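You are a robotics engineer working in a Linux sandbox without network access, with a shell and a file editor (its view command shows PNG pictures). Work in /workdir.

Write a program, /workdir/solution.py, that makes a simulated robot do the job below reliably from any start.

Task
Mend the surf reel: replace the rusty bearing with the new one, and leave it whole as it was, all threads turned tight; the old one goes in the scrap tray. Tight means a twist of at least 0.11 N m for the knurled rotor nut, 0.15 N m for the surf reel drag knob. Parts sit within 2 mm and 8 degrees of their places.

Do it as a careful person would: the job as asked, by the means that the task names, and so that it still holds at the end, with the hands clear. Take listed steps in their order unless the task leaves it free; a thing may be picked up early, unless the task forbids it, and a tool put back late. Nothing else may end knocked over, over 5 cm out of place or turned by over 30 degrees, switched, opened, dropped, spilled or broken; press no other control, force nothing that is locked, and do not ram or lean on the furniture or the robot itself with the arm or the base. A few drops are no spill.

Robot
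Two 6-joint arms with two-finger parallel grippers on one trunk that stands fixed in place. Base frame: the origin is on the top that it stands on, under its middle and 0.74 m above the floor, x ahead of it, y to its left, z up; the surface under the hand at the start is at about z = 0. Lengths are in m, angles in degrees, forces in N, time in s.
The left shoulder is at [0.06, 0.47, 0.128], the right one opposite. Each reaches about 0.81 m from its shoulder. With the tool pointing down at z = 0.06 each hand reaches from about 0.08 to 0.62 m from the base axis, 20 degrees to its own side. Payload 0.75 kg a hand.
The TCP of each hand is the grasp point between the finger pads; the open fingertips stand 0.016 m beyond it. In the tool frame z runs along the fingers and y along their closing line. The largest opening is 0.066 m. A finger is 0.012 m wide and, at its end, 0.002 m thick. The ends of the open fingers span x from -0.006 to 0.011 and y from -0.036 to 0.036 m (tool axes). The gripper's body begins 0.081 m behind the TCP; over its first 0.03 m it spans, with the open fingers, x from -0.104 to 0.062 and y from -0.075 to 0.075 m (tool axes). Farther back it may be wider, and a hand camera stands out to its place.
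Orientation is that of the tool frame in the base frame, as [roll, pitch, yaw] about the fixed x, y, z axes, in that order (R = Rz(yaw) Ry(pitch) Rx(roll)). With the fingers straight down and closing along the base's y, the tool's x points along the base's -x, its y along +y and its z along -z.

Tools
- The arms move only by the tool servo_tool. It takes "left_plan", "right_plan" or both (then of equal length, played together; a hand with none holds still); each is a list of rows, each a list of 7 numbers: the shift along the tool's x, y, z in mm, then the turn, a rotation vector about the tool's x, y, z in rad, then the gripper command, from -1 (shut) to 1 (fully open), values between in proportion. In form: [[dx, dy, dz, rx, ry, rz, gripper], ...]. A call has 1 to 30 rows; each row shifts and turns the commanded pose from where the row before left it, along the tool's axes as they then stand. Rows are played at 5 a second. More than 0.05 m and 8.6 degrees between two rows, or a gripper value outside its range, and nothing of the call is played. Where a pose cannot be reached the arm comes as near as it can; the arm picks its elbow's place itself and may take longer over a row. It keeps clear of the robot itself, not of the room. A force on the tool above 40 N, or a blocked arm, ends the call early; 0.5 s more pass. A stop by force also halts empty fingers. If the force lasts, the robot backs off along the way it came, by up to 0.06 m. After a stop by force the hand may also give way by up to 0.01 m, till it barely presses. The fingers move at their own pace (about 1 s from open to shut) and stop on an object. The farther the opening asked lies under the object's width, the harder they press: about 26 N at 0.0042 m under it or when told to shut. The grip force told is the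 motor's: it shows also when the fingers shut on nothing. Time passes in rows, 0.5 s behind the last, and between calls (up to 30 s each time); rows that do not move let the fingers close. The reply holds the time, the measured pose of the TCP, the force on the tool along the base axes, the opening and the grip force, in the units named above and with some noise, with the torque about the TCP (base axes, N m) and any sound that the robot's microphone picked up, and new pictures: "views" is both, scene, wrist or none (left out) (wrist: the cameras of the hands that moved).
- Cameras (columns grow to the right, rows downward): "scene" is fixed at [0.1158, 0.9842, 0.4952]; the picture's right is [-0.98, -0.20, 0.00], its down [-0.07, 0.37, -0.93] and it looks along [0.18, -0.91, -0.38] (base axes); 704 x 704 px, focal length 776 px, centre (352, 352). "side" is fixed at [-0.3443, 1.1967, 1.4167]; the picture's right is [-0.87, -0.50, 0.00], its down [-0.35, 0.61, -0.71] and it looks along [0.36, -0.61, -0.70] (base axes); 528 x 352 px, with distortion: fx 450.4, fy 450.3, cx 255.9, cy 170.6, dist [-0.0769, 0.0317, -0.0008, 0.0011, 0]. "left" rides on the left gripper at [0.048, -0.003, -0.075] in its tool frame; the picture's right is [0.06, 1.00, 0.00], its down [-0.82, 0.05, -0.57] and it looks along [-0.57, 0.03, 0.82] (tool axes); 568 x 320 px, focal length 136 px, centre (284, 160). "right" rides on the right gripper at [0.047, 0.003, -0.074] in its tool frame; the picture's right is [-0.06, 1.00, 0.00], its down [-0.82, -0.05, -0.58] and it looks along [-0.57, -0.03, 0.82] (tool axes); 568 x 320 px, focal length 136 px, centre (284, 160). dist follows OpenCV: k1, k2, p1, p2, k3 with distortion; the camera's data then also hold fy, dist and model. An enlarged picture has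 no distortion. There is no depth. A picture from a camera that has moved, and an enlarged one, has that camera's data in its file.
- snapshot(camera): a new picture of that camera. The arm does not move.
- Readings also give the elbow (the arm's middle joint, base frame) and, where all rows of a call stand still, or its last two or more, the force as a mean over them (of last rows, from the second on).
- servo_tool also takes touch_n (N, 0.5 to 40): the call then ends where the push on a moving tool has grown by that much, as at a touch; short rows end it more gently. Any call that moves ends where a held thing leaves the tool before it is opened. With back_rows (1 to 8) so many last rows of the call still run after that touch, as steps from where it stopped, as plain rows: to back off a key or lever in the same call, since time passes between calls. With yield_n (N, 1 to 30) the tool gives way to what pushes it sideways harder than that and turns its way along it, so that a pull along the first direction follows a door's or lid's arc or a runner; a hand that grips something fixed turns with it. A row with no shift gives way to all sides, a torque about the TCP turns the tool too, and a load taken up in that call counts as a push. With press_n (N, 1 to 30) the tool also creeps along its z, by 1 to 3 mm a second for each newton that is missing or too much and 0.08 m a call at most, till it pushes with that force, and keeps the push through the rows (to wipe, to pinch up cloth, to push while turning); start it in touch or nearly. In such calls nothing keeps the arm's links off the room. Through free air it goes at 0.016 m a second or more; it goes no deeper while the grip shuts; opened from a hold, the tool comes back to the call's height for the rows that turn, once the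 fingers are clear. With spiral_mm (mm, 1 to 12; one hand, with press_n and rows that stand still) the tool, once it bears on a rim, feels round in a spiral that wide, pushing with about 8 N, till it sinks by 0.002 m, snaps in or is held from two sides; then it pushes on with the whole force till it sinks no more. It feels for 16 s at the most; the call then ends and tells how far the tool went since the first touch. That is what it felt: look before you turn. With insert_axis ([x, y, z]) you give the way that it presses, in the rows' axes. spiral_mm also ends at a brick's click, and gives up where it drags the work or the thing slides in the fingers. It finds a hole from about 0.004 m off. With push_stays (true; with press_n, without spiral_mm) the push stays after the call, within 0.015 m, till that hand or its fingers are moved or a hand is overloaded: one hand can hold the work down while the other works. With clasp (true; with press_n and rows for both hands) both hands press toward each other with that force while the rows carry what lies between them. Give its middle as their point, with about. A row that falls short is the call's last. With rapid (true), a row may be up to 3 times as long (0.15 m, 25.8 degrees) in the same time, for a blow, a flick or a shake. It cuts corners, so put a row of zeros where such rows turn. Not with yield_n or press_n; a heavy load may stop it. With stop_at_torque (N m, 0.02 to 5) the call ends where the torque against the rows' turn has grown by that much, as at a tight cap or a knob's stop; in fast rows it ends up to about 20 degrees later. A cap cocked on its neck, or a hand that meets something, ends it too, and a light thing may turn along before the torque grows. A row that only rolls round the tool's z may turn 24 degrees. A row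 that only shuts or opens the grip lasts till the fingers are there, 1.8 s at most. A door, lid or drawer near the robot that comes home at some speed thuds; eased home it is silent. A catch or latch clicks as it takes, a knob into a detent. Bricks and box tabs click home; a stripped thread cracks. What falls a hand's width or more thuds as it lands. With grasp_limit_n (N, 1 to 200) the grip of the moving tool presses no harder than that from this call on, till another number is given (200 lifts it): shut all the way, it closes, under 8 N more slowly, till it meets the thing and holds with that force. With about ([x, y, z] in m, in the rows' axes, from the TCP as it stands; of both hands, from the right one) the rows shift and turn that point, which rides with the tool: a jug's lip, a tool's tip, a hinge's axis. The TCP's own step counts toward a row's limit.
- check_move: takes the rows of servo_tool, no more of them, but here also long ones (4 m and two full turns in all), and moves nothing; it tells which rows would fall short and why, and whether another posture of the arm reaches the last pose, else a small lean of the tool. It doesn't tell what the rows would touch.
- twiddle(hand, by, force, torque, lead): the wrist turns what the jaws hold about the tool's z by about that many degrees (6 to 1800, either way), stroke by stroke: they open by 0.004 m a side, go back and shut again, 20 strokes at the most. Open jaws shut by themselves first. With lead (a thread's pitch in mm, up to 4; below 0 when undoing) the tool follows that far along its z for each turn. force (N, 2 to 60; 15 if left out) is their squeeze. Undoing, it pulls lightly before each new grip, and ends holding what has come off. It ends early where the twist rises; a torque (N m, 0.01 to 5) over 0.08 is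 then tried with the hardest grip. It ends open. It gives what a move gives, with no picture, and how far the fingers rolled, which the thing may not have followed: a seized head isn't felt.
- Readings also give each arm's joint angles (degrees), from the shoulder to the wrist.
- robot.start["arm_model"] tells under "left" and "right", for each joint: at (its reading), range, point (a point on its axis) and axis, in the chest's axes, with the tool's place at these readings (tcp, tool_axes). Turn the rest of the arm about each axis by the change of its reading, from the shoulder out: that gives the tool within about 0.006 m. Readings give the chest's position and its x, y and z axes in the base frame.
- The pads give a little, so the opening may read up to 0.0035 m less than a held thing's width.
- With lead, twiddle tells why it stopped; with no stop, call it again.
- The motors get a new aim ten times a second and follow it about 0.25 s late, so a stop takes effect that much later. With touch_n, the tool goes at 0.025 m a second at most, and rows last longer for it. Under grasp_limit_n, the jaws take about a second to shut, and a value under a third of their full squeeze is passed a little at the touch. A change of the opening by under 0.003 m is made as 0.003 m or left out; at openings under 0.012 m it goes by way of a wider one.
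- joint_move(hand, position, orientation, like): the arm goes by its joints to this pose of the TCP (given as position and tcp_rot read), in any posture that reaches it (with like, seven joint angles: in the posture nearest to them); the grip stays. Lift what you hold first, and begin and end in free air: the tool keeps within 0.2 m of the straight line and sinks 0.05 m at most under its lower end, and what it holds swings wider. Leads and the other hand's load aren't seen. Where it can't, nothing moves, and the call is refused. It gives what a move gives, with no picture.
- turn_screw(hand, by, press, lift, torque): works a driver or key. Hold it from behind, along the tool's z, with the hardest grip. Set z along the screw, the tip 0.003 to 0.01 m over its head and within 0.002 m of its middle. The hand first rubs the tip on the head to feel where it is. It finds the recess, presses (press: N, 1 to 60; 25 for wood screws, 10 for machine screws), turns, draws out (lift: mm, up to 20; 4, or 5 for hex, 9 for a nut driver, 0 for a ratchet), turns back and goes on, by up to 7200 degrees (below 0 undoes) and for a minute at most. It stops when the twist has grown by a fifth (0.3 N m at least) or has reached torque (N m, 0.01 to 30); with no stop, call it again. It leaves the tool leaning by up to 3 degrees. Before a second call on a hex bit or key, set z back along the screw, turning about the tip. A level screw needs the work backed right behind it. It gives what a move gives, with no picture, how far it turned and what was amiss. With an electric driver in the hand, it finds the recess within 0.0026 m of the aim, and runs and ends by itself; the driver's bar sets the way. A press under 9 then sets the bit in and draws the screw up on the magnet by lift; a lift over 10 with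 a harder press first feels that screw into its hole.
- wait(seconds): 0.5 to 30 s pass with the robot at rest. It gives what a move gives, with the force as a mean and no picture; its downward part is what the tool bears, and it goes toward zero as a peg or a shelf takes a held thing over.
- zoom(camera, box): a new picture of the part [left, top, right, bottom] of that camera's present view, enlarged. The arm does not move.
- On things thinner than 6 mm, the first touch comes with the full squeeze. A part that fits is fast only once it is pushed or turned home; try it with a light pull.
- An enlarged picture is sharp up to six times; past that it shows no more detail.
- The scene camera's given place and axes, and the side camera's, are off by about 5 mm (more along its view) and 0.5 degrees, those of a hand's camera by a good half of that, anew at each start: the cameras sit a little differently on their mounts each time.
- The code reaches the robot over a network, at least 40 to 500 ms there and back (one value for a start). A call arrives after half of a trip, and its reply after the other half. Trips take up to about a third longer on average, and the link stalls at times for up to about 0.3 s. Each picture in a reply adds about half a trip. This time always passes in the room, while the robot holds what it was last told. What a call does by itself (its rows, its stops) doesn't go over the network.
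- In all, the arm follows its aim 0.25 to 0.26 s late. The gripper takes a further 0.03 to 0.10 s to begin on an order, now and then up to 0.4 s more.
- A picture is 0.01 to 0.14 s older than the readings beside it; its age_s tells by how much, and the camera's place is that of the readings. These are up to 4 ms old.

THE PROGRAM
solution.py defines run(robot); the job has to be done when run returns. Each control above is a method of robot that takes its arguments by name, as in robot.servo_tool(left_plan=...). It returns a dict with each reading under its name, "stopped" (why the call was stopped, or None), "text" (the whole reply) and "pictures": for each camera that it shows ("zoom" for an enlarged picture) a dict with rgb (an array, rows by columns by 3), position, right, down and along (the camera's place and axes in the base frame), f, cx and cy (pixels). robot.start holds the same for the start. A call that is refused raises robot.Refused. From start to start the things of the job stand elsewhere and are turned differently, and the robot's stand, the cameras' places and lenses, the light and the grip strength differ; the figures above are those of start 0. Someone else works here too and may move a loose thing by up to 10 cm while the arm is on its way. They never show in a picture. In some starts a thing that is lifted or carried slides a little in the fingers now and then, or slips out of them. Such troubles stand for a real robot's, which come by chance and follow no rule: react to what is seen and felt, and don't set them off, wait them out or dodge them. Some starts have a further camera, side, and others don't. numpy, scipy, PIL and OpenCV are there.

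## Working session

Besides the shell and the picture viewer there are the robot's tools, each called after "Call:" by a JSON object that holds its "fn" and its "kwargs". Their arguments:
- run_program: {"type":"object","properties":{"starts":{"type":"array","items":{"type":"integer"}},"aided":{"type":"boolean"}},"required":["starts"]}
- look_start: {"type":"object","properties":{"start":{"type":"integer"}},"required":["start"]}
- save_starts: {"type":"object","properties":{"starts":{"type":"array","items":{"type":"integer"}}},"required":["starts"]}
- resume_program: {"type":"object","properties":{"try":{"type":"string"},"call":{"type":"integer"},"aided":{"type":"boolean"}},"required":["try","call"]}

Start 0 reads:
clock: 0.0
left_position: [0.2641, 0.118, 0.3274]
left_tcp_rot: [179.3, -0.4, 179.8]
left_wrist_force: [0.1, -0.1, -0.5]
left_ft_torque: [0.0, 0.02, -0.04]
left_grip_width: 0.066
left_finger_force: 0.1
left_joint angles: [59.9, 15.5, 0.0, 49.7, 0.0, 115.7, 59.6]
left_elbow: [0.1289, 0.3511, 0.4011]
right_position: [0.3004, -0.4705, 0.3248]
right_tcp_rot: [-179.9, -0.7, 179.8]
right_wrist_force: [0.4, 0.0, 0.1]
right_ft_torque: [0.0, 0.0, -0.01]
right_grip_width: 0.066
right_finger_force: 0.0
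right_joint angles: [0.0, -19.1, 0.0, 90.9, -0.1, 108.9, 0.1]
right_elbow: [0.018, -0.4699, 0.431]
chest position: [-0.0001, -0.0, 0.1279]
chest axes: [[1.0, 0.0, 0.0], [0.0, 1.0, 0.0], [0.0, 0.0, 1.0]]
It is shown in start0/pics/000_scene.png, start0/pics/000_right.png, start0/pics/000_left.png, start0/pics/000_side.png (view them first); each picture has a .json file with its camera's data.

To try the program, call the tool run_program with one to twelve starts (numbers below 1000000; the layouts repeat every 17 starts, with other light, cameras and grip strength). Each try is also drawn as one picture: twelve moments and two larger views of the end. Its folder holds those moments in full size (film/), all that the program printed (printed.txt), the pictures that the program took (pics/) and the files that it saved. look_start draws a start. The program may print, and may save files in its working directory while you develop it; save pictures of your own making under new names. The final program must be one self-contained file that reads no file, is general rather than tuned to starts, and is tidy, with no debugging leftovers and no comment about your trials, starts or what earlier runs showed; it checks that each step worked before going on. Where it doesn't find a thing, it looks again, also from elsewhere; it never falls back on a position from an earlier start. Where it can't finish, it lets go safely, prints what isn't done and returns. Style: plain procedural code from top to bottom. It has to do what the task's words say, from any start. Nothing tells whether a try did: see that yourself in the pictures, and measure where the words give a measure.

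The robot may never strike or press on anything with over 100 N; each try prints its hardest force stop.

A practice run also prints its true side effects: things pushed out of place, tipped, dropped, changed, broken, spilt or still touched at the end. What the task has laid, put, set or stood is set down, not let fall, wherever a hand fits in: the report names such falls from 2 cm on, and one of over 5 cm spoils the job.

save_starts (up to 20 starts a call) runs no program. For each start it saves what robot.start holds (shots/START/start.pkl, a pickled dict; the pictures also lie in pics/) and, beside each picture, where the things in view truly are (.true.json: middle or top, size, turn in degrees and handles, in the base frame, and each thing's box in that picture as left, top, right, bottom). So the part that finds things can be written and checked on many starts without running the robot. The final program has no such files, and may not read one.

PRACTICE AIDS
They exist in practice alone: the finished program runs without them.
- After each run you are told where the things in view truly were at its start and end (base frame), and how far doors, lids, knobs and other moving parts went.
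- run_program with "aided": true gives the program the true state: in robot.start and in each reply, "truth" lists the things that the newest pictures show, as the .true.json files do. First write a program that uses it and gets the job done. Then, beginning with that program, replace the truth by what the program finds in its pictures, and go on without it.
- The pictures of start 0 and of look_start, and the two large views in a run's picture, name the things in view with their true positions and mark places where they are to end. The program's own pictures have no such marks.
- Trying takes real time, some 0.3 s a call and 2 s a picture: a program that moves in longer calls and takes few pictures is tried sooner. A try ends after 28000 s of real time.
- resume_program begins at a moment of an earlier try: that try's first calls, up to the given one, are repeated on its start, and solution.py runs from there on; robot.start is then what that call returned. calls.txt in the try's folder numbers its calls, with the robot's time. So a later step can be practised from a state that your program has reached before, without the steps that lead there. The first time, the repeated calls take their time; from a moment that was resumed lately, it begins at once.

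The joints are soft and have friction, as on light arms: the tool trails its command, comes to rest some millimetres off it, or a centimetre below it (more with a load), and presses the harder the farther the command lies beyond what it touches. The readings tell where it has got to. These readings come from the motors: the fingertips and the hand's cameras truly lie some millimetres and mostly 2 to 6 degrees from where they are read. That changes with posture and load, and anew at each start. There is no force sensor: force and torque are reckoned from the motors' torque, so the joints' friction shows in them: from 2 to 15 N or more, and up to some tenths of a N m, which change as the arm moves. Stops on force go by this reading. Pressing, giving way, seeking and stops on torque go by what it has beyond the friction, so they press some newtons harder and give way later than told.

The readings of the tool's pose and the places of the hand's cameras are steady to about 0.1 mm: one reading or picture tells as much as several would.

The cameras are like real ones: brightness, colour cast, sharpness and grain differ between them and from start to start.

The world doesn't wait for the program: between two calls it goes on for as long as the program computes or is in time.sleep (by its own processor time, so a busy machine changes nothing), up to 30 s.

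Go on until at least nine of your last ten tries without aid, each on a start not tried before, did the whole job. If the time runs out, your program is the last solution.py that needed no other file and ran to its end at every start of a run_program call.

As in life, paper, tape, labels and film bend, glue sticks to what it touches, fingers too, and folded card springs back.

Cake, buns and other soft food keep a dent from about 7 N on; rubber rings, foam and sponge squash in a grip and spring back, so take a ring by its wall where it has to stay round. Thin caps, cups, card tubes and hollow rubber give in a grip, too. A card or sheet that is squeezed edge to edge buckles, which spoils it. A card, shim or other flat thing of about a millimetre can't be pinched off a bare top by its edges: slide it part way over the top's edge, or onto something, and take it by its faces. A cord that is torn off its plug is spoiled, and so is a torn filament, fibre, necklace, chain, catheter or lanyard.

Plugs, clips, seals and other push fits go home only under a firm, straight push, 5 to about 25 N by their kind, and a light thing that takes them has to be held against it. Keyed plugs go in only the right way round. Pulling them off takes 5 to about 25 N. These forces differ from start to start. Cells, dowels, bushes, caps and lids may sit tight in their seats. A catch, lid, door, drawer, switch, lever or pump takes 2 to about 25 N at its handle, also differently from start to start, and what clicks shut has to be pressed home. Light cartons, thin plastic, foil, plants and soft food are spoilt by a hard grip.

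```bash
cd /workdir; ls -laR . | head -50; for f in start0/pics/*.json; do echo $f; cat $f; echo; done; nproc; free -g; python3 -c "import cv2, scipy, numpy; print(cv2.__version__, scipy.__version__, numpy.__version__)"; python3 --version
```

```text
.:
total 16
drwxr-xr-x  4 agent agent 4096 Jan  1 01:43 .
drwxr-xr-x 22 root  root  4096 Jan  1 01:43 ..
drwxr-xr-x  2 agent agent 4096 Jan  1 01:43 pics
drwxr-xr-x  3 agent agent 4096 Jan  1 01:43 start0

./pics:
total 8
drwxr-xr-x 2 agent agent 4096 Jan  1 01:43 .
drwxr-xr-x 4 agent agent 4096 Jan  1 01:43 ..

./start0:
total 12
drwxr-xr-x 3 agent agent 4096 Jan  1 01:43 .
drwxr-xr-x 4 agent agent 4096 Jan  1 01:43 ..
drwxr-xr-x 2 agent agent 4096 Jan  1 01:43 pics

./start0/pics:
total 1464
drwxr-xr-x 2 agent agent   4096 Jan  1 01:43 .
drwxr-xr-x 3 agent agent   4096 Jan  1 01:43 ..
-rw-r--r-- 1 agent agent    197 Jan  1  1970 000_left.json
-rw-r--r-- 1 agent agent 263723 Jan  1  1970 000_left.png
-rw-r--r-- 1 agent agent    199 Jan  1  1970 000_right.json
-rw-r--r-- 1 agent agent 249493 Jan  1  1970 000_right.png
-rw-r--r-- 1 agent agent    199 Jan  1  1970 000_scene.json
-rw-r--r-- 1 agent agent 691551 Jan  1  1970 000_scene.png
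-rw-r--r-- 1 agent agent    278 Jan  1  1970 000_side.json
-rw-r--r-- 1 agent agent 265343 Jan  1  1970 000_side.png
start0/pics/000_left.json
{"position": [0.2166, 0.1128, 0.4022], "right": [-0.0563, 0.9984, 0.0137], "down": [0.8202, 0.0383, 0.5707], "along": [0.5693, 0.0434, -0.821], "f": 136.4, "cx": 284.0, "cy": 160.0, "age_s": 0.044}
start0/pics/000_right.json
{"position": [0.2545, -0.4666, 0.399], "right": [0.0619, 0.998, -0.0022], "down": [0.8228, -0.0499, 0.5662], "along": [0.5649, -0.0368, -0.8243], "f": 136.4, "cx": 284.0, "cy": 160.0, "age_s": 0.019}
start0/pics/000_scene.json
{"position": [0.1158, 0.9842, 0.4952], "right": [-0.9801, -0.1984, 0.0], "down": [-0.0745, 0.3681, -0.9268], "along": [0.1839, -0.9084, -0.3755], "f": 776.1, "cx": 352.0, "cy": 352.0, "age_s": 0.036}
start0/pics/000_side.json
{"position": [-0.3443, 1.1967, 1.4167], "right": [-0.8658, -0.5004, 0.0], "down": [-0.3522, 0.6094, -0.7103], "along": [0.3554, -0.615, -0.7039], "f": 450.4, "cx": 255.9, "cy": 170.6, "fy": 450.3, "dist": [-0.0769, 0.0317, -0.0008, 0.0011, 0], "model": "radial", "age_s": 0.037}
2
               total        used        free      shared  buff/cache   available
Mem:               3           0           3           0           0           3
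Swap:              0           0           0
4.12.0 1.16.1 2.3.5
Python 3.13.15
```

View /workdir/start0/pics/000_scene.png

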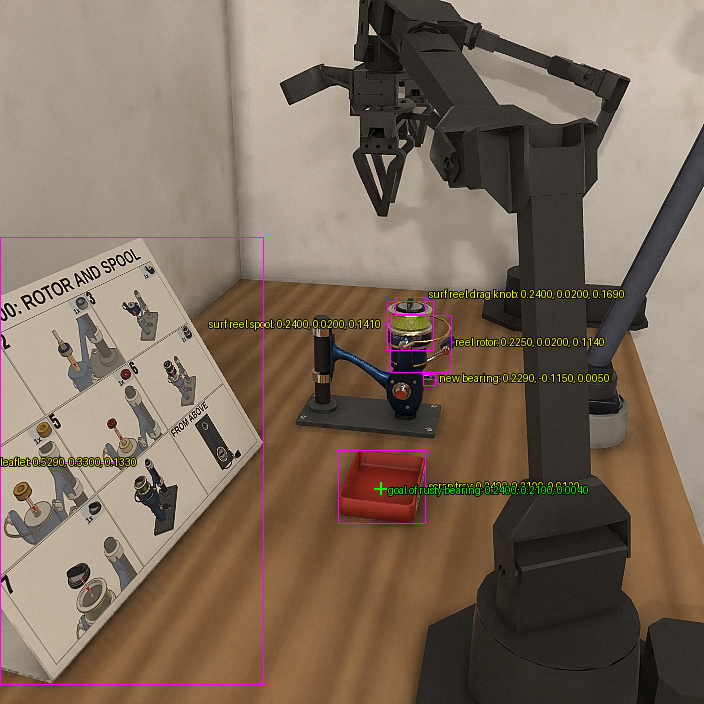

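View /workdir/start0/pics/000_right.png

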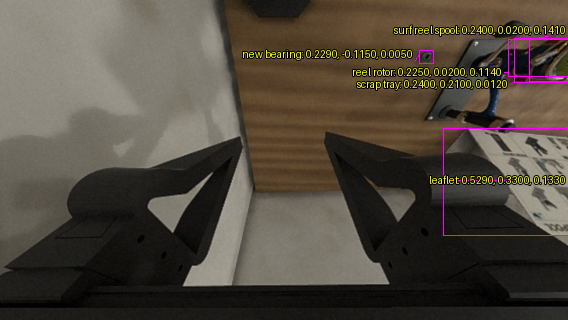

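View /workdir/start0/pics/000_left.png

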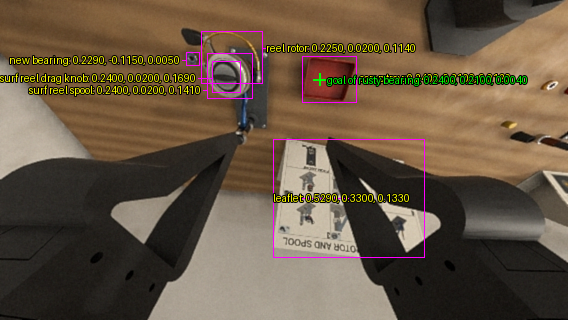

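View /workdir/start0/pics/000_side.png

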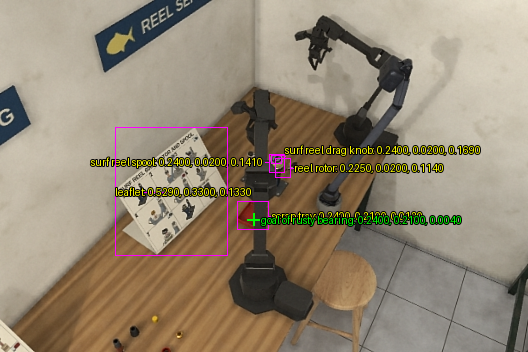

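Call:
{"fn": "save_starts", "kwargs": {"starts": [0,1,2,3,4,5,6,7,8,9,10,11,12,13,14,15,16]}}

```text
shots/0: start.pkl, pics/000_scene.true.json, pics/000_right.true.json, pics/000_left.true.json, pics/000_side.true.json
shots/1: start.pkl, pics/000_scene.true.json, pics/000_right.true.json, pics/000_left.true.json, pics/000_side.true.json
shots/2: start.pkl, pics/000_scene.true.json, pics/000_right.true.json, pics/000_left.true.json, pics/000_side.true.json
shots/3: start.pkl, pics/000_scene.true.json, pics/000_right.true.json, pics/000_left.true.json, pics/000_side.true.json
shots/4: start.pkl, pics/000_scene.true.json, pics/000_right.true.json, pics/000_left.true.json, pics/000_side.true.json
shots/5: start.pkl, pics/000_scene.true.json, pics/000_right.true.json, pics/000_left.true.json, pics/000_side.true.json
shots/6: start.pkl, pics/000_scene.true.json, pics/000_right.true.json, pics/000_left.true.json, pics/000_side.true.json
shots/7: start.pkl, pics/000_scene.true.json, pics/000_right.true.json, pics/000_left.true.json, pics/000_side.true.json
shots/8: start.pkl, pics/000_scene.true.json, pics/000_right.true.json, pics/000_left.true.json, pics/000_side.true.json
shots/9: start.pkl, pics/000_scene.true.json, pics/000_right.true.json, pics/000_left.true.json, pics/000_side.true.json
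shots/10: start.pkl, pics/000_scene.true.json, pics/000_right.true.json, pics/000_left.true.json, pics/000_side.true.json
shots/11: start.pkl, pics/000_scene.true.json, pics/000_right.true.json, pics/000_left.true.json, pics/000_side.true.json
shots/12: start.pkl, pics/000_scene.true.json, pics/000_right.true.json, pics/000_left.true.json, pics/000_side.true.json
shots/13: start.pkl, pics/000_scene.true.json, pics/000_right.true.json, pics/000_left.true.json, pics/000_side.true.json
shots/14: start.pkl, pics/000_scene.true.json, pics/000_right.true.json, pics/000_left.true.json, pics/000_side.true.json
shots/15: start.pkl, pics/000_scene.true.json, pics/000_right.true.json, pics/000_left.true.json, pics/000_side.true.json
shots/16: start.pkl, pics/000_scene.true.json, pics/000_right.true.json, pics/000_left.true.json, pics/000_side.true.json
```

```bash
cd /workdir; ls -R shots/0; cat shots/0/pics/000_scene.true.json; echo; python3 -c "
import pickle
s=pickle.load(open('shots/0/start.pkl','rb'))
for k,v in s.items():
    if k=='pictures':
        for c,p in v.items(): print(c,{a:(b if a!='rgb' else b.shape) for a,b in p.items()})
    else: print(k,repr(v))
"
```

```text
shots/0:
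pics
start.pkl

shots/0/pics:
000_left.json
000_left.png
000_left.true.json
000_right.json
000_right.png
000_right.true.json
000_scene.json
000_scene.png
000_scene.true.json
000_side.json
000_side.png
000_side.true.json
{"time_s": 0.0, "things": [{"name": "new bearing", "centre": [0.229, -0.115, 0.005], "size": [0.024, 0.024, 0.009], "yaw": 141.0, "tilt": 0, "foot_top_z": [0.0, 0.009], "box": [423, 374, 435, 385]}, {"name": "reel rotor", "centre": [0.225, 0.02, 0.114], "size": [0.094, 0.079, 0.064], "yaw": -90.0, "tilt": 0, "foot_top_z": [0.082, 0.146], "box": [390, 315, 451, 372]}, {"name": "surf reel spool", "centre": [0.24, 0.02, 0.141], "size": [0.059, 0.059, 0.048], "yaw": -90.0, "tilt": 0, "foot_top_z": [0.117, 0.165], "box": [387, 301, 433, 350]}, {"name": "surf reel drag knob", "centre": [0.24, 0.02, 0.169], "size": [0.039, 0.039, 0.018], "yaw": -90.0, "tilt": 0, "foot_top_z": [0.16, 0.178], "box": [395, 297, 425, 314]}, {"name": "scrap", "top": [0.24, 0.21, 0.004], "size": [0.104, 0.079], "yaw": -90.0}, {"name": "scrap tray", "centre": [0.24, 0.21, 0.012], "size": [0.11, 0.085, 0.024], "yaw": -90.0, "tilt": 0, "foot_top_z": [0.0, 0.024], "box": [338, 450, 425, 523]}, {"name": "leaflet", "centre": [0.529, 0.33, 0.133], "size": [0.42, 0.193, 0.265], "yaw": -96.0, "tilt": 0, "foot_top_z": [0.0, 0.265], "box": [0, 237, 263, 684]}]}
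stopped None
text 'clock: 0.0\nleft_position: [0.2641, 0.118, 0.3274]\nleft_tcp_rot: [179.3, -0.4, 179.8]\nleft_wrist_force: [0.1, -0.1, -0.5]\nleft_ft_torque: [0.0, 0.02, -0.04]\nleft_grip_width: 0.066\nleft_finger_force: 0.1\nleft_joint angles: [59.9, 15.5, 0.0, 49.7, 0.0, 115.7, 59.6]\nleft_elbow: [0.1289, 0.3511, 0.4011]\nright_position: [0.3004, -0.4705, 0.3248]\nright_tcp_rot: [-179.9, -0.7, 179.8]\nright_wrist_force: [0.4, 0.0, 0.1]\nright_ft_torque: [0.0, 0.0, -0.01]\nright_grip_width: 0.066\nright_finger_force: 0.0\nright_joint angles: [0.0, -19.1, 0.0, 90.9, -0.1, 108.9, 0.1]\nright_elbow: [0.018, -0.4699, 0.431]\nchest position: [-0.0001, -0.0, 0.1279]\nchest axes: [[1.0, 0.0, 0.0], [0.0, 1.0, 0.0], [0.0, 0.0, 1.0]]'
clock 0.0
left_position [0.2641, 0.118, 0.3274]
left_tcp_rot [179.3, -0.4, 179.8]
left_wrist_force [0.1, -0.1, -0.5]
left_ft_torque [0.0, 0.02, -0.04]
left_grip_width 0.066
left_finger_force 0.1
left_joint angles [59.9, 15.5, 0.0, 49.7, 0.0, 115.7, 59.6]
left_elbow [0.1289, 0.3511, 0.4011]
right_position [0.3004, -0.4705, 0.3248]
right_tcp_rot [-179.9, -0.7, 179.8]
right_wrist_force [0.4, 0.0, 0.1]
right_ft_torque [0.0, 0.0, -0.01]
right_grip_width 0.066
right_finger_force 0.0
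right_joint angles [0.0, -19.1, 0.0, 90.9, -0.1, 108.9, 0.1]
right_elbow [0.018, -0.4699, 0.431]
chest position [-0.0001, -0.0, 0.1279]
chest axes [[1.0, 0.0, 0.0], [0.0, 1.0, 0.0], [0.0, 0.0, 1.0]]
scene {'position': array([0.1158, 0.9842, 0.4952]), 'right': array([-0.9801, -0.1984,  0.    ]), 'down': array([-0.0745,  0.3681, -0.9268]), 'along': array([ 0.1839, -0.9084, -0.3755]), 'f': 776.1, 'cx': 352.0, 'cy': 352.0, 'age_s': 0.036, 'rgb': (704, 704, 3)}
right {'position': array([ 0.2545, -0.4666,  0.399 ]), 'right': array([ 0.0619,  0.998 , -0.0022]), 'down': array([ 0.8228, -0.0499,  0.5662]), 'along': array([ 0.5649, -0.0368, -0.8243]), 'f': 136.4, 'cx': 284.0, 'cy': 160.0, 'age_s': 0.019, 'rgb': (320, 568, 3)}
left {'position': array([0.2166, 0.1128, 0.4022]), 'right': array([-0.0563,  0.9984,  0.0137]), 'down': array([0.8202, 0.0383, 0.5707]), 'along': array([ 0.5693,  0.0434, -0.821 ]), 'f': 136.4, 'cx': 284.0, 'cy': 160.0, 'age_s': 0.044, 'rgb': (320, 568, 3)}
side {'position': array([-0.3443,  1.1967,  1.4167]), 'right': array([-0.8658, -0.5004,  0.    ]), 'down': array([-0.3522,  0.6094, -0.7103]), 'along': array([ 0.3554, -0.615 , -0.7039]), 'f': 450.4, 'cx': 255.9, 'cy': 170.6, 'fy': 450.3, 'dist': array([-0.0769,  0.0317, -0.0008,  0.0011,  0.    ]), 'model': 'radial', 'age_s': 0.037, 'rgb': (352, 528, 3)}
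arm_model {'left': {'at': [59.9, 15.48, 0.01, 49.71, 0.03, 115.67, 59.65], 'range': [[-175.0, 175.0], [-104.0, 70.0], [0.0, 0.0], [2.0, 178.0], [-175.0, 175.0], [-105.0, 126.0], [-175.0, 175.0]], 'point': [[0.06, 0.47, -0.048], [0.06, 0.47, 0.0], [0.06, 0.47, 0.0], [0.1289, 0.3511, 0.2733], [0.22, 0.194, 0.3572], [0.2655, 0.1155, 0.3991], [0.2647, 0.1168, 0.2944]], 'axis': [[0.0, 0.0, -1.0], [0.8652, 0.5015, 0.0], [0.0, 0.0, 0.0], [0.8652, 0.5015, 0.0], [-0.4552, 0.7853, -0.4196], [0.8653, 0.5013, -0.0004], [0.0079, -0.0127, 0.9999]], 'slides': [False, False, False, False, False, False, False], 'tcp': [0.264, 0.118, 0.1994], 'tool_axes': [[-1.0, 0.0039, 0.0071], [0.004, 0.9999, 0.0127], [-0.0071, 0.0127, -0.9999]]}, 'right': {'at': [0.01, -19.12, 0.0, 90.92, -0.13, 108.95, 0.09], 'range': [[-175.0, 175.0], [-104.0, 70.0], [0.0, 0.0], [2.0, 178.0], [-175.0, 175.0], [-105.0, 126.0], [-175.0, 175.0]], 'point': [[0.06, -0.47, -0.048], [0.06, -0.47, 0.0], [0.06, -0.47, 0.0], [0.018, -0.47, 0.303], [0.208, -0.47, 0.3655], [0.303, -0.4699, 0.3967], [0.3016, -0.4702, 0.292]], 'axis': [[0.0, 0.0, 1.0], [-0.0002, 1.0, 0.0], [0.0, 0.0, 0.0], [-0.0002, 1.0, 0.0], [0.95, 0.0002, 0.3124], [0.0005, 1.0, -0.0022], [-0.013, -0.0022, -0.9999]], 'slides': [False, False, False, False, False, False, False], 'tcp': [0.3004, -0.4704, 0.197], 'tool_axes': [[-0.9999, 0.0028, 0.0122], [0.0028, 1.0, -0.0023], [-0.0122, -0.0022, -0.9999]]}}
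```

```bash
cd /workdir; python3 -c "
import pickle,json,glob
for i in range(17):
    s=pickle.load(open(f'shots/{i}/start.pkl','rb'))
    d={}
    for f in glob.glob(f'shots/{i}/pics/*.true.json'):
        j=json.load(open(f))
        for t in (j if isinstance(j,list) else j.get('things',j)):
            d[t['name']]=t
    print(i,s['left_position'],s['right_position'],s['chest position'],s['pictures']['scene']['position'],list(s['pictures']))
    for n,t in sorted(d.items()): print('    ',{k:v for k,v in t.items() if k not in('box',)})
"
```

```text
0 [0.2641, 0.118, 0.3274] [0.3004, -0.4705, 0.3248] [-0.0001, -0.0, 0.1279] [0.1158 0.9842 0.4952] ['scene', 'right', 'left', 'side']
     {'name': 'leaflet', 'centre': [0.529, 0.33, 0.133], 'size': [0.42, 0.193, 0.265], 'yaw': -96.0, 'tilt': 0, 'foot_top_z': [0.0, 0.265]}
     {'name': 'new bearing', 'centre': [0.229, -0.115, 0.005], 'size': [0.024, 0.024, 0.009], 'yaw': 141.0, 'tilt': 0, 'foot_top_z': [0.0, 0.009]}
     {'name': 'reel rotor', 'centre': [0.225, 0.02, 0.114], 'size': [0.094, 0.079, 0.064], 'yaw': -90.0, 'tilt': 0, 'foot_top_z': [0.082, 0.146]}
     {'name': 'scrap', 'top': [0.24, 0.21, 0.004], 'size': [0.104, 0.079], 'yaw': -90.0}
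     {'name': 'scrap tray', 'centre': [0.24, 0.21, 0.012], 'size': [0.11, 0.085, 0.024], 'yaw': -90.0, 'tilt': 0, 'foot_top_z': [0.0, 0.024]}
     {'name': 'surf reel drag knob', 'centre': [0.24, 0.02, 0.169], 'size': [0.039, 0.039, 0.018], 'yaw': -90.0, 'tilt': 0, 'foot_top_z': [0.16, 0.178]}
     {'name': 'surf reel spool', 'centre': [0.24, 0.02, 0.141], 'size': [0.059, 0.059, 0.048], 'yaw': -90.0, 'tilt': 0, 'foot_top_z': [0.117, 0.165]}
1 [0.3008, 0.4699, 0.325] [0.2911, -0.3006, 0.3285] [0.0, 0.0, 0.1279] [-0.216  -0.5571  0.5648] ['scene', 'right', 'left', 'side']
     {'name': 'new bearing', 'centre': [0.482, -0.169, 0.005], 'size': [0.024, 0.024, 0.009], 'yaw': 61.0, 'tilt': 0, 'foot_top_z': [0.0, 0.009]}
     {'name': 'red lock nut', 'centre': [0.245, 0.63, 0.007], 'size': [0.028, 0.028, 0.013], 'yaw': 90.0, 'tilt': 0, 'foot_top_z': [0.0, 0.013]}
     {'name': 'reel rotor', 'centre': [0.275, -0.18, 0.114], 'size': [0.094, 0.079, 0.064], 'yaw': -90.0, 'tilt': 0, 'foot_top_z': [0.082, 0.146]}
     {'name': 'reel seat', 'centre': [0.375, 0.7, 0.037], 'size': [0.027, 0.027, 0.074], 'yaw': -90.0, 'tilt': 0, 'foot_top_z': [0.0, 0.074]}
     {'name': 'scrap', 'top': [0.29, 0.01, 0.004], 'size': [0.104, 0.079], 'yaw': -90.0}
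     {'name': 'scrap tray', 'centre': [0.29, 0.01, 0.012], 'size': [0.11, 0.085, 0.024], 'yaw': -90.0, 'tilt': 0, 'foot_top_z': [0.0, 0.024]}
     {'name': 'surf reel drag knob', 'centre': [0.29, -0.18, 0.169], 'size': [0.039, 0.039, 0.018], 'yaw': -90.0, 'tilt': 0, 'foot_top_z': [0.16, 0.178]}
     {'name': 'surf reel spool', 'centre': [0.29, -0.18, 0.141], 'size': [0.059, 0.059, 0.048], 'yaw': -90.0, 'tilt': 0, 'foot_top_z': [0.117, 0.165]}
     {'name': 'tapered fore grip', 'centre': [0.375, 0.63, 0.017], 'size': [0.029, 0.029, 0.034], 'yaw': -90.0, 'tilt': 0, 'foot_top_z': [0.0, 0.034]}
     {'name': 'winding check', 'centre': [0.245, 0.56, 0.005], 'size': [0.022, 0.022, 0.009], 'yaw': -90.0, 'tilt': 0, 'foot_top_z': [0.0, 0.009]}
     {'name': 'yellow ferrule cap', 'centre': [0.345, 0.56, 0.009], 'size': [0.019, 0.019, 0.018], 'yaw': 90.0, 'tilt': 0, 'foot_top_z': [0.0, 0.018]}
2 [0.2663, 0.1127, 0.3273] [0.3009, -0.4694, 0.3251] [-0.0, -0.0001, 0.1279] [-0.4797  0.7398  0.3811] ['scene', 'right', 'left', 'side']
     {'name': 'leaflet', 'centre': [0.496, 0.337, 0.133], 'size': [0.42, 0.193, 0.265], 'yaw': -93.0, 'tilt': 0, 'foot_top_z': [0.0, 0.265]}
     {'name': 'new bearing', 'centre': [0.253, -0.124, 0.005], 'size': [0.024, 0.024, 0.009], 'yaw': 154.0, 'tilt': 0, 'foot_top_z': [0.0, 0.009]}
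     {'name': 'reel rotor', 'centre': [0.225, 0.02, 0.114], 'size': [0.094, 0.079, 0.064], 'yaw': -90.0, 'tilt': 0, 'foot_top_z': [0.082, 0.146]}
     {'name': 'scrap', 'top': [0.24, 0.21, 0.004], 'size': [0.104, 0.079], 'yaw': -90.0}
     {'name': 'scrap tray', 'centre': [0.24, 0.21, 0.012], 'size': [0.11, 0.085, 0.024], 'yaw': -90.0, 'tilt': 0, 'foot_top_z': [0.0, 0.024]}
     {'name': 'surf reel drag knob', 'centre': [0.24, 0.02, 0.169], 'size': [0.039, 0.039, 0.018], 'yaw': -90.0, 'tilt': 0, 'foot_top_z': [0.16, 0.178]}
     {'name': 'surf reel spool', 'centre': [0.24, 0.02, 0.141], 'size': [0.059, 0.059, 0.048], 'yaw': -90.0, 'tilt': 0, 'foot_top_z': [0.117, 0.165]}
3 [0.3003, 0.4701, 0.3249] [0.2689, -0.2287, 0.3285] [-0.0001, 0.0001, 0.128] [-0.2292 -0.5235  0.4031] ['scene', 'right', 'left', 'side']
     {'name': 'new bearing', 'centre': [0.354, -0.172, 0.005], 'size': [0.024, 0.024, 0.009], 'yaw': 168.0, 'tilt': 0, 'foot_top_z': [0.0, 0.009]}
     {'name': 'red lock nut', 'centre': [0.245, 0.73, 0.007], 'size': [0.028, 0.028, 0.013], 'yaw': 90.0, 'tilt': 0, 'foot_top_z': [0.0, 0.013]}
     {'name': 'reel rotor', 'centre': [0.275, -0.08, 0.114], 'size': [0.094, 0.079, 0.064], 'yaw': -90.0, 'tilt': 0, 'foot_top_z': [0.082, 0.146]}
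     {'name': 'scrap', 'top': [0.29, 0.11, 0.004], 'size': [0.104, 0.079], 'yaw': -90.0}
     {'name': 'surf reel drag knob', 'centre': [0.29, -0.08, 0.169], 'size': [0.039, 0.039, 0.018], 'yaw': -90.0, 'tilt': 0, 'foot_top_z': [0.16, 0.178]}
     {'name': 'surf reel spool', 'centre': [0.29, -0.08, 0.141], 'size': [0.059, 0.059, 0.048], 'yaw': -90.0, 'tilt': 0, 'foot_top_z': [0.117, 0.165]}
     {'name': 'tapered fore grip', 'centre': [0.375, 0.73, 0.017], 'size': [0.029, 0.029, 0.034], 'yaw': -90.0, 'tilt': 0, 'foot_top_z': [0.0, 0.034]}
     {'name': 'winding check', 'centre': [0.245, 0.66, 0.005], 'size': [0.022, 0.022, 0.009], 'yaw': -90.0, 'tilt': 0, 'foot_top_z': [0.0, 0.009]}
     {'name': 'yellow ferrule cap', 'centre': [0.345, 0.66, 0.009], 'size': [0.019, 0.019, 0.018], 'yaw': 90.0, 'tilt': 0, 'foot_top_z': [0.0, 0.018]}
4 [0.2684, 0.1078, 0.3271] [0.3036, -0.1805, 0.3277] [0.0001, -0.0001, 0.1281] [-0.2691 -0.5143  0.5157] ['scene', 'right', 'left', 'side']
     {'name': 'leaflet', 'centre': [0.589, 0.15, 0.133], 'size': [0.42, 0.193, 0.265], 'yaw': -95.0, 'tilt': 0, 'foot_top_z': [0.0, 0.265]}
     {'name': 'new bearing', 'centre': [0.34, 0.004, 0.005], 'size': [0.024, 0.024, 0.009], 'yaw': -77.0, 'tilt': 0, 'foot_top_z': [0.0, 0.009]}
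     {'name': 'reel rotor', 'centre': [0.275, -0.08, 0.114], 'size': [0.094, 0.079, 0.064], 'yaw': -90.0, 'tilt': 0, 'foot_top_z': [0.082, 0.146]}
     {'name': 'scrap', 'top': [0.29, 0.11, 0.004], 'size': [0.104, 0.079], 'yaw': -90.0}
     {'name': 'scrap tray', 'centre': [0.29, 0.11, 0.012], 'size': [0.11, 0.085, 0.024], 'yaw': -90.0, 'tilt': 0, 'foot_top_z': [0.0, 0.024]}
     {'name': 'surf reel drag knob', 'centre': [0.29, -0.08, 0.169], 'size': [0.039, 0.039, 0.018], 'yaw': -90.0, 'tilt': 0, 'foot_top_z': [0.16, 0.178]}
     {'name': 'surf reel spool', 'centre': [0.29, -0.08, 0.141], 'size': [0.059, 0.059, 0.048], 'yaw': -90.0, 'tilt': 0, 'foot_top_z': [0.117, 0.165]}
5 [0.2984, 0.1903, 0.3278] [0.273, -0.0936, 0.3268] [-0.0001, 0.0, 0.128] [-0.4852  0.4515  0.3517] ['scene', 'right', 'left', 'side']
     {'name': 'leaflet', 'centre': [0.513, 0.241, 0.133], 'size': [0.42, 0.193, 0.265], 'yaw': -73.0, 'tilt': 0, 'foot_top_z': [0.0, 0.265]}
     {'name': 'new bearing', 'centre': [0.367, -0.12, 0.005], 'size': [0.024, 0.024, 0.009], 'yaw': -133.0, 'tilt': 0, 'foot_top_z': [0.0, 0.009]}
     {'name': 'reel rotor', 'centre': [0.225, 0.02, 0.114], 'size': [0.094, 0.079, 0.064], 'yaw': -90.0, 'tilt': 0, 'foot_top_z': [0.082, 0.146]}
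     {'name': 'scrap', 'top': [0.24, 0.21, 0.004], 'size': [0.104, 0.079], 'yaw': -90.0}
     {'name': 'scrap tray', 'centre': [0.24, 0.21, 0.012], 'size': [0.11, 0.085, 0.024], 'yaw': -90.0, 'tilt': 0, 'foot_top_z': [0.0, 0.024]}
     {'name': 'surf reel drag knob', 'centre': [0.24, 0.02, 0.169], 'size': [0.039, 0.039, 0.018], 'yaw': -90.0, 'tilt': 0, 'foot_top_z': [0.16, 0.178]}
     {'name': 'surf reel spool', 'centre': [0.24, 0.02, 0.141], 'size': [0.059, 0.059, 0.048], 'yaw': -90.0, 'tilt': 0, 'foot_top_z': [0.117, 0.165]}
6 [0.3004, 0.4704, 0.3251] [0.29, -0.2029, 0.3279] [0.0001, 0.0001, 0.1279] [-0.352  -0.5216  0.4709] ['scene', 'right', 'left', 'side']
     {'name': 'new bearing', 'centre': [0.116, -0.021, 0.005], 'size': [0.024, 0.024, 0.009], 'yaw': 87.0, 'tilt': 0, 'foot_top_z': [0.0, 0.009]}
     {'name': 'red lock nut', 'centre': [0.245, 0.73, 0.007], 'size': [0.028, 0.028, 0.013], 'yaw': 90.0, 'tilt': 0, 'foot_top_z': [0.0, 0.013]}
     {'name': 'reel rotor', 'centre': [0.275, -0.08, 0.114], 'size': [0.094, 0.079, 0.064], 'yaw': -90.0, 'tilt': 0, 'foot_top_z': [0.082, 0.146]}
     {'name': 'scrap', 'top': [0.29, 0.11, 0.004], 'size': [0.104, 0.079], 'yaw': -90.0}
     {'name': 'scrap tray', 'centre': [0.29, 0.11, 0.012], 'size': [0.11, 0.085, 0.024], 'yaw': -90.0, 'tilt': 0, 'foot_top_z': [0.0, 0.024]}
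     {'name': 'surf reel drag knob', 'centre': [0.29, -0.08, 0.169], 'size': [0.039, 0.039, 0.018], 'yaw': -90.0, 'tilt': 0, 'foot_top_z': [0.16, 0.178]}
     {'name': 'surf reel spool', 'centre': [0.29, -0.08, 0.141], 'size': [0.059, 0.059, 0.048], 'yaw': -90.0, 'tilt': 0, 'foot_top_z': [0.117, 0.165]}
     {'name': 'tapered fore grip', 'centre': [0.375, 0.73, 0.017], 'size': [0.029, 0.029, 0.034], 'yaw': -90.0, 'tilt': 0, 'foot_top_z': [0.0, 0.034]}
     {'name': 'winding check', 'centre': [0.245, 0.66, 0.005], 'size': [0.022, 0.022, 0.009], 'yaw': -90.0, 'tilt': 0, 'foot_top_z': [0.0, 0.009]}
     {'name': 'yellow ferrule cap', 'centre': [0.345, 0.66, 0.009], 'size': [0.019, 0.019, 0.018], 'yaw': 90.0, 'tilt': 0, 'foot_top_z': [0.0, 0.018]}
7 [0.2583, 0.1295, 0.328] [0.3007, -0.47, 0.3249] [-0.0, -0.0, 0.128] [-0.0665  1.2354  0.7177] ['scene', 'right', 'left', 'side']
     {'name': 'leaflet', 'centre': [0.508, 0.323, 0.133], 'size': [0.42, 0.193, 0.265], 'yaw': -104.0, 'tilt': 0, 'foot_top_z': [0.0, 0.265]}
     {'name': 'new bearing', 'centre': [0.425, -0.065, 0.005], 'size': [0.024, 0.024, 0.009], 'yaw': 69.0, 'tilt': 0, 'foot_top_z': [0.0, 0.009]}
     {'name': 'reel rotor', 'centre': [0.275, 0.02, 0.114], 'size': [0.094, 0.079, 0.064], 'yaw': -90.0, 'tilt': 0, 'foot_top_z': [0.082, 0.146]}
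     {'name': 'scrap', 'top': [0.29, 0.21, 0.004], 'size': [0.104, 0.079], 'yaw': -90.0}
     {'name': 'scrap tray', 'centre': [0.29, 0.21, 0.012], 'size': [0.11, 0.085, 0.024], 'yaw': -90.0, 'tilt': 0, 'foot_top_z': [0.0, 0.024]}
     {'name': 'surf reel drag knob', 'centre': [0.29, 0.02, 0.169], 'size': [0.039, 0.039, 0.018], 'yaw': -90.0, 'tilt': 0, 'foot_top_z': [0.16, 0.178]}
     {'name': 'surf reel spool', 'centre': [0.29, 0.02, 0.141], 'size': [0.059, 0.059, 0.048], 'yaw': -90.0, 'tilt': 0, 'foot_top_z': [0.117, 0.165]}
8 [0.3004, 0.4697, 0.3248] [0.2995, -0.292, 0.3288] [-0.0001, -0.0, 0.128] [-0.845   1.285   0.6233] ['scene', 'right', 'left', 'side']
     {'name': 'leaflet', 'centre': [0.505, 0.203, 0.133], 'size': [0.42, 0.193, 0.265], 'yaw': -88.0, 'tilt': 0, 'foot_top_z': [0.0, 0.265]}
     {'name': 'new bearing', 'centre': [0.172, -0.167, 0.005], 'size': [0.024, 0.024, 0.009], 'yaw': 144.0, 'tilt': 0, 'foot_top_z': [0.0, 0.009]}
     {'name': 'red lock nut', 'centre': [0.145, 0.73, 0.007], 'size': [0.028, 0.028, 0.013], 'yaw': 90.0, 'tilt': 0, 'foot_top_z': [0.0, 0.013]}
     {'name': 'reel rotor', 'centre': [0.175, -0.08, 0.114], 'size': [0.094, 0.079, 0.064], 'yaw': -90.0, 'tilt': 0, 'foot_top_z': [0.082, 0.146]}
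     {'name': 'reel seat', 'centre': [0.275, 0.8, 0.037], 'size': [0.027, 0.027, 0.074], 'yaw': -90.0, 'tilt': 0, 'foot_top_z': [0.0, 0.074]}
     {'name': 'scrap', 'top': [0.19, 0.11, 0.004], 'size': [0.104, 0.079], 'yaw': -90.0}
     {'name': 'surf reel drag knob', 'centre': [0.19, -0.08, 0.169], 'size': [0.039, 0.039, 0.018], 'yaw': -90.0, 'tilt': 0, 'foot_top_z': [0.16, 0.178]}
     {'name': 'surf reel spool', 'centre': [0.19, -0.08, 0.141], 'size': [0.059, 0.059, 0.048], 'yaw': -90.0, 'tilt': 0, 'foot_top_z': [0.117, 0.165]}
     {'name': 'tapered fore grip', 'centre': [0.275, 0.73, 0.017], 'size': [0.029, 0.029, 0.034], 'yaw': -90.0, 'tilt': 0, 'foot_top_z': [0.0, 0.034]}
     {'name': 'winding check', 'centre': [0.145, 0.66, 0.005], 'size': [0.022, 0.022, 0.009], 'yaw': -90.0, 'tilt': 0, 'foot_top_z': [0.0, 0.009]}
     {'name': 'yellow ferrule cap', 'centre': [0.245, 0.66, 0.009], 'size': [0.019, 0.019, 0.018], 'yaw': 90.0, 'tilt': 0, 'foot_top_z': [0.0, 0.018]}
9 [0.2549, 0.1373, 0.3275] [0.2771, -0.0816, 0.3269] [-0.0001, 0.0001, 0.128] [-0.3311  0.6157  0.496 ] ['scene', 'right', 'left', 'side']
     {'name': 'leaflet', 'centre': [0.61, 0.223, 0.133], 'size': [0.42, 0.193, 0.265], 'yaw': -86.0, 'tilt': 0, 'foot_top_z': [0.0, 0.265]}
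     {'name': 'new bearing', 'centre': [0.3, -0.123, 0.005], 'size': [0.024, 0.024, 0.009], 'yaw': 138.0, 'tilt': 0, 'foot_top_z': [0.0, 0.009]}
     {'name': 'reel rotor', 'centre': [0.275, 0.02, 0.114], 'size': [0.094, 0.079, 0.064], 'yaw': -90.0, 'tilt': 0, 'foot_top_z': [0.082, 0.146]}
     {'name': 'scrap', 'top': [0.29, 0.21, 0.004], 'size': [0.104, 0.079], 'yaw': -90.0}
     {'name': 'scrap tray', 'centre': [0.29, 0.21, 0.012], 'size': [0.11, 0.085, 0.024], 'yaw': -90.0, 'tilt': 0, 'foot_top_z': [0.0, 0.024]}
     {'name': 'surf reel drag knob', 'centre': [0.29, 0.02, 0.169], 'size': [0.039, 0.039, 0.018], 'yaw': -90.0, 'tilt': 0, 'foot_top_z': [0.16, 0.178]}
     {'name': 'surf reel spool', 'centre': [0.29, 0.02, 0.141], 'size': [0.059, 0.059, 0.048], 'yaw': -90.0, 'tilt': 0, 'foot_top_z': [0.117, 0.165]}
10 [0.3009, 0.47, 0.3252] [0.2967, -0.2951, 0.3286] [0.0001, 0.0, 0.1279] [-0.5154 -0.4878  0.4571] ['scene', 'right', 'left', 'side']
     {'name': 'leaflet', 'centre': [0.38, 0.29, 0.133], 'size': [0.42, 0.193, 0.265], 'yaw': -100.0, 'tilt': 0, 'foot_top_z': [0.0, 0.265]}
     {'name': 'new bearing', 'centre': [0.177, -0.246, 0.005], 'size': [0.024, 0.024, 0.009], 'yaw': 150.0, 'tilt': 0, 'foot_top_z': [0.0, 0.009]}
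     {'name': 'red lock nut', 'centre': [0.145, 0.73, 0.007], 'size': [0.028, 0.028, 0.013], 'yaw': 90.0, 'tilt': 0, 'foot_top_z': [0.0, 0.013]}
     {'name': 'reel rotor', 'centre': [0.175, -0.08, 0.114], 'size': [0.094, 0.079, 0.064], 'yaw': -90.0, 'tilt': 0, 'foot_top_z': [0.082, 0.146]}
     {'name': 'reel seat', 'centre': [0.275, 0.8, 0.037], 'size': [0.027, 0.027, 0.074], 'yaw': -90.0, 'tilt': 0, 'foot_top_z': [0.0, 0.074]}
     {'name': 'scrap', 'top': [0.19, 0.11, 0.004], 'size': [0.104, 0.079], 'yaw': -90.0}
     {'name': 'surf reel drag knob', 'centre': [0.19, -0.08, 0.169], 'size': [0.039, 0.039, 0.018], 'yaw': -90.0, 'tilt': 0, 'foot_top_z': [0.16, 0.178]}
     {'name': 'surf reel spool', 'centre': [0.19, -0.08, 0.141], 'size': [0.059, 0.059, 0.048], 'yaw': -90.0, 'tilt': 0, 'foot_top_z': [0.117, 0.165]}
     {'name': 'tapered fore grip', 'centre': [0.275, 0.73, 0.017], 'size': [0.029, 0.029, 0.034], 'yaw': -90.0, 'tilt': 0, 'foot_top_z': [0.0, 0.034]}
     {'name': 'winding check', 'centre': [0.145, 0.66, 0.005], 'size': [0.022, 0.022, 0.009], 'yaw': -90.0, 'tilt': 0, 'foot_top_z': [0.0, 0.009]}
     {'name': 'yellow ferrule cap', 'centre': [0.245, 0.66, 0.009], 'size': [0.019, 0.019, 0.018], 'yaw': 90.0, 'tilt': 0, 'foot_top_z': [0.0, 0.018]}
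11 [0.2654, 0.1134, 0.3279] [0.2584, -0.1291, 0.3276] [0.0, -0.0002, 0.128] [-0.1708 -0.5074  0.5556] ['scene', 'right', 'left', 'side']
     {'name': 'leaflet', 'centre': [0.458, 0.364, 0.133], 'size': [0.42, 0.193, 0.265], 'yaw': -92.0, 'tilt': 0, 'foot_top_z': [0.0, 0.265]}
     {'name': 'new bearing', 'centre': [0.225, -0.113, 0.005], 'size': [0.024, 0.024, 0.009], 'yaw': 90.0, 'tilt': 0, 'foot_top_z': [0.0, 0.009]}
     {'name': 'reel rotor', 'centre': [0.275, -0.03, 0.114], 'size': [0.094, 0.079, 0.064], 'yaw': -90.0, 'tilt': 0, 'foot_top_z': [0.082, 0.146]}
     {'name': 'scrap', 'top': [0.29, 0.16, 0.004], 'size': [0.104, 0.079], 'yaw': -90.0}
     {'name': 'scrap tray', 'centre': [0.29, 0.16, 0.012], 'size': [0.11, 0.085, 0.024], 'yaw': -90.0, 'tilt': 0, 'foot_top_z': [0.0, 0.024]}
     {'name': 'surf reel drag knob', 'centre': [0.29, -0.03, 0.169], 'size': [0.039, 0.039, 0.018], 'yaw': -90.0, 'tilt': 0, 'foot_top_z': [0.16, 0.178]}
     {'name': 'surf reel spool', 'centre': [0.29, -0.03, 0.141], 'size': [0.059, 0.059, 0.048], 'yaw': -90.0, 'tilt': 0, 'foot_top_z': [0.117, 0.165]}
12 [0.3005, 0.4697, 0.3249] [0.3057, -0.1764, 0.3276] [0.0002, 0.0, 0.128] [0.1164 0.9997 0.3913] ['scene', 'right', 'left', 'side']
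     {'name': 'leaflet', 'centre': [0.496, 0.272, 0.133], 'size': [0.42, 0.193, 0.265], 'yaw': -100.0, 'tilt': 0, 'foot_top_z': [0.0, 0.265]}
     {'name': 'new bearing', 'centre': [0.192, -0.004, 0.005], 'size': [0.024, 0.024, 0.009], 'yaw': 3.0, 'tilt': 0, 'foot_top_z': [0.0, 0.009]}
     {'name': 'red lock nut', 'centre': [0.195, 0.73, 0.007], 'size': [0.028, 0.028, 0.013], 'yaw': 90.0, 'tilt': 0, 'foot_top_z': [0.0, 0.013]}
     {'name': 'reel rotor', 'centre': [0.225, -0.08, 0.114], 'size': [0.094, 0.079, 0.064], 'yaw': -90.0, 'tilt': 0, 'foot_top_z': [0.082, 0.146]}
     {'name': 'reel seat', 'centre': [0.325, 0.8, 0.037], 'size': [0.027, 0.027, 0.074], 'yaw': -90.0, 'tilt': 0, 'foot_top_z': [0.0, 0.074]}
     {'name': 'scrap', 'top': [0.24, 0.11, 0.004], 'size': [0.104, 0.079], 'yaw': -90.0}
     {'name': 'scrap tray', 'centre': [0.24, 0.11, 0.012], 'size': [0.11, 0.085, 0.024], 'yaw': -90.0, 'tilt': 0, 'foot_top_z': [0.0, 0.024]}
     {'name': 'surf reel drag knob', 'centre': [0.24, -0.08, 0.169], 'size': [0.039, 0.039, 0.018], 'yaw': -90.0, 'tilt': 0, 'foot_top_z': [0.16, 0.178]}
     {'name': 'surf reel spool', 'centre': [0.24, -0.08, 0.141], 'size': [0.059, 0.059, 0.048], 'yaw': -90.0, 'tilt': 0, 'foot_top_z': [0.117, 0.165]}
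     {'name': 'tapered fore grip', 'centre': [0.325, 0.73, 0.017], 'size': [0.029, 0.029, 0.034], 'yaw': -90.0, 'tilt': 0, 'foot_top_z': [0.0, 0.034]}
     {'name': 'winding check', 'centre': [0.195, 0.66, 0.005], 'size': [0.022, 0.022, 0.009], 'yaw': -90.0, 'tilt': 0, 'foot_top_z': [0.0, 0.009]}
     {'name': 'yellow ferrule cap', 'centre': [0.295, 0.66, 0.009], 'size': [0.019, 0.019, 0.018], 'yaw': 90.0, 'tilt': 0, 'foot_top_z': [0.0, 0.018]}
13 [0.275, 0.0892, 0.327] [0.2596, -0.1271, 0.3276] [0.0001, 0.0001, 0.128] [0.3253 0.7275 0.498 ] ['scene', 'right', 'left', 'side']
     {'name': 'leaflet', 'centre': [0.492, 0.064, 0.133], 'size': [0.42, 0.193, 0.265], 'yaw': -83.0, 'tilt': 0, 'foot_top_z': [0.0, 0.265]}
     {'name': 'new bearing', 'centre': [0.235, 0.001, 0.005], 'size': [0.024, 0.024, 0.009], 'yaw': -27.0, 'tilt': 0, 'foot_top_z': [0.0, 0.009]}
     {'name': 'reel rotor', 'centre': [0.225, -0.08, 0.114], 'size': [0.094, 0.079, 0.064], 'yaw': -90.0, 'tilt': 0, 'foot_top_z': [0.082, 0.146]}
     {'name': 'scrap', 'top': [0.24, 0.11, 0.004], 'size': [0.104, 0.079], 'yaw': -90.0}
     {'name': 'scrap tray', 'centre': [0.24, 0.11, 0.012], 'size': [0.11, 0.085, 0.024], 'yaw': -90.0, 'tilt': 0, 'foot_top_z': [0.0, 0.024]}
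     {'name': 'surf reel drag knob', 'centre': [0.24, -0.08, 0.169], 'size': [0.039, 0.039, 0.018], 'yaw': -90.0, 'tilt': 0, 'foot_top_z': [0.16, 0.178]}
     {'name': 'surf reel spool', 'centre': [0.24, -0.08, 0.141], 'size': [0.059, 0.059, 0.048], 'yaw': -90.0, 'tilt': 0, 'foot_top_z': [0.117, 0.165]}
14 [0.3076, 0.1744, 0.3279] [0.2651, -0.1145, 0.3272] [-0.0002, 0.0, 0.1281] [0.3427 0.9217 0.561 ] ['scene', 'right', 'left', 'side']
     {'name': 'leaflet', 'centre': [0.402, 0.313, 0.133], 'size': [0.42, 0.193, 0.265], 'yaw': -93.0, 'tilt': 0, 'foot_top_z': [0.0, 0.265]}
     {'name': 'new bearing', 'centre': [0.11, -0.193, 0.005], 'size': [0.024, 0.024, 0.009], 'yaw': 26.0, 'tilt': 0, 'foot_top_z': [0.0, 0.009]}
     {'name': 'reel rotor', 'centre': [0.175, 0.02, 0.114], 'size': [0.094, 0.079, 0.064], 'yaw': -90.0, 'tilt': 0, 'foot_top_z': [0.082, 0.146]}
     {'name': 'scrap', 'top': [0.19, 0.21, 0.004], 'size': [0.104, 0.079], 'yaw': -90.0}
     {'name': 'scrap tray', 'centre': [0.19, 0.21, 0.012], 'size': [0.11, 0.085, 0.024], 'yaw': -90.0, 'tilt': 0, 'foot_top_z': [0.0, 0.024]}
     {'name': 'surf reel drag knob', 'centre': [0.19, 0.02, 0.169], 'size': [0.039, 0.039, 0.018], 'yaw': -90.0, 'tilt': 0, 'foot_top_z': [0.16, 0.178]}
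     {'name': 'surf reel spool', 'centre': [0.19, 0.02, 0.141], 'size': [0.059, 0.059, 0.048], 'yaw': -90.0, 'tilt': 0, 'foot_top_z': [0.117, 0.165]}
15 [0.3043, 0.1801, 0.328] [0.2813, -0.0737, 0.3274] [-0.0, 0.0001, 0.128] [-0.2428  1.3417  0.6536] ['scene', 'right', 'left', 'side']
     {'name': 'leaflet', 'centre': [0.414, 0.419, 0.133], 'size': [0.42, 0.193, 0.265], 'yaw': -107.0, 'tilt': 0, 'foot_top_z': [0.0, 0.265]}
     {'name': 'new bearing', 'centre': [0.196, -0.172, 0.005], 'size': [0.024, 0.024, 0.009], 'yaw': -51.0, 'tilt': 0, 'foot_top_z': [0.0, 0.009]}
     {'name': 'reel rotor', 'centre': [0.175, 0.02, 0.114], 'size': [0.094, 0.079, 0.064], 'yaw': -90.0, 'tilt': 0, 'foot_top_z': [0.082, 0.146]}
     {'name': 'scrap', 'top': [0.19, 0.21, 0.004], 'size': [0.104, 0.079], 'yaw': -90.0}
     {'name': 'scrap tray', 'centre': [0.19, 0.21, 0.012], 'size': [0.11, 0.085, 0.024], 'yaw': -90.0, 'tilt': 0, 'foot_top_z': [0.0, 0.024]}
     {'name': 'surf reel drag knob', 'centre': [0.19, 0.02, 0.169], 'size': [0.039, 0.039, 0.018], 'yaw': -90.0, 'tilt': 0, 'foot_top_z': [0.16, 0.178]}
     {'name': 'surf reel spool', 'centre': [0.19, 0.02, 0.141], 'size': [0.059, 0.059, 0.048], 'yaw': -90.0, 'tilt': 0, 'foot_top_z': [0.117, 0.165]}
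16 [0.3007, 0.4704, 0.3249] [0.3095, -0.2808, 0.3282] [0.0, -0.0001, 0.1281] [-0.2961  1.7107  0.5888] ['scene', 'right', 'left', 'side']
     {'name': 'leaflet', 'centre': [0.439, 0.343, 0.133], 'size': [0.42, 0.193, 0.265], 'yaw': -92.0, 'tilt': 0, 'foot_top_z': [0.0, 0.265]}
     {'name': 'new bearing', 'centre': [0.122, -0.27, 0.005], 'size': [0.024, 0.024, 0.009], 'yaw': 77.0, 'tilt': 0, 'foot_top_z': [0.0, 0.009]}
     {'name': 'reel rotor', 'centre': [0.175, -0.03, 0.114], 'size': [0.094, 0.079, 0.064], 'yaw': -90.0, 'tilt': 0, 'foot_top_z': [0.082, 0.146]}
     {'name': 'scrap', 'top': [0.19, 0.16, 0.004], 'size': [0.104, 0.079], 'yaw': -90.0}
     {'name': 'surf reel drag knob', 'centre': [0.19, -0.03, 0.169], 'size': [0.039, 0.039, 0.018], 'yaw': -90.0, 'tilt': 0, 'foot_top_z': [0.16, 0.178]}
     {'name': 'surf reel spool', 'centre': [0.19, -0.03, 0.141], 'size': [0.059, 0.059, 0.048], 'yaw': -90.0, 'tilt': 0, 'foot_top_z': [0.117, 0.165]}
     {'name': 'tapered fore grip', 'centre': [0.275, 0.78, 0.017], 'size': [0.029, 0.029, 0.034], 'yaw': -90.0, 'tilt': 0, 'foot_top_z': [0.0, 0.034]}
     {'name': 'winding check', 'centre': [0.145, 0.71, 0.005], 'size': [0.022, 0.022, 0.009], 'yaw': -90.0, 'tilt': 0, 'foot_top_z': [0.0, 0.009]}
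     {'name': 'yellow ferrule cap', 'centre': [0.245, 0.71, 0.009], 'size': [0.019, 0.019, 0.018], 'yaw': 90.0, 'tilt': 0, 'foot_top_z': [0.0, 0.018]}
```

```bash
cd /workdir; mkdir -p v; cat > mont.py <<'E'
import sys,cv2,numpy as np
def mont(ims,cols,w=None,labels=None):
    if w: ims=[cv2.resize(i,(w,int(round(i.shape[0]*w/i.shape[1]))),interpolation=cv2.INTER_AREA if w<i.shape[1] else cv2.INTER_CUBIC) for i in ims]
    H=max(i.shape[0] for i in ims);W=max(i.shape[1] for i in ims)
    rows=(len(ims)+cols-1)//cols
    o=np.zeros((rows*H,cols*W,3),np.uint8)
    for k,i in enumerate(ims):
        r,c=divmod(k,cols); i=i.copy()
        if labels: cv2.putText(i,str(labels[k]),(3,14),0,0.5,(0,255,255),1)
        o[r*H:r*H+i.shape[0],c*W:c*W+i.shape[1]]=i
    return o
if __name__=='__main__':
    out,cols,w=sys.argv[1],int(sys.argv[2]),int(sys.argv[3])
    fs=sys.argv[4:]
    cv2.imwrite(out,mont([cv2.imread(f) for f in fs],cols,w or None,['/'.join(f.split('/')[-3:]).replace('pics/','').replace('.png','') for f in fs]))
E
python3 mont.py v/a.png 3 600 shots/{0,1,2,3,4,5,6,7,8}/pics/000_scene.png;python3 mont.py v/b.png 3 600 shots/{9,10,11,12,13,14,15,16}/pics/000_scene.png
```

```text
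(no output)
```

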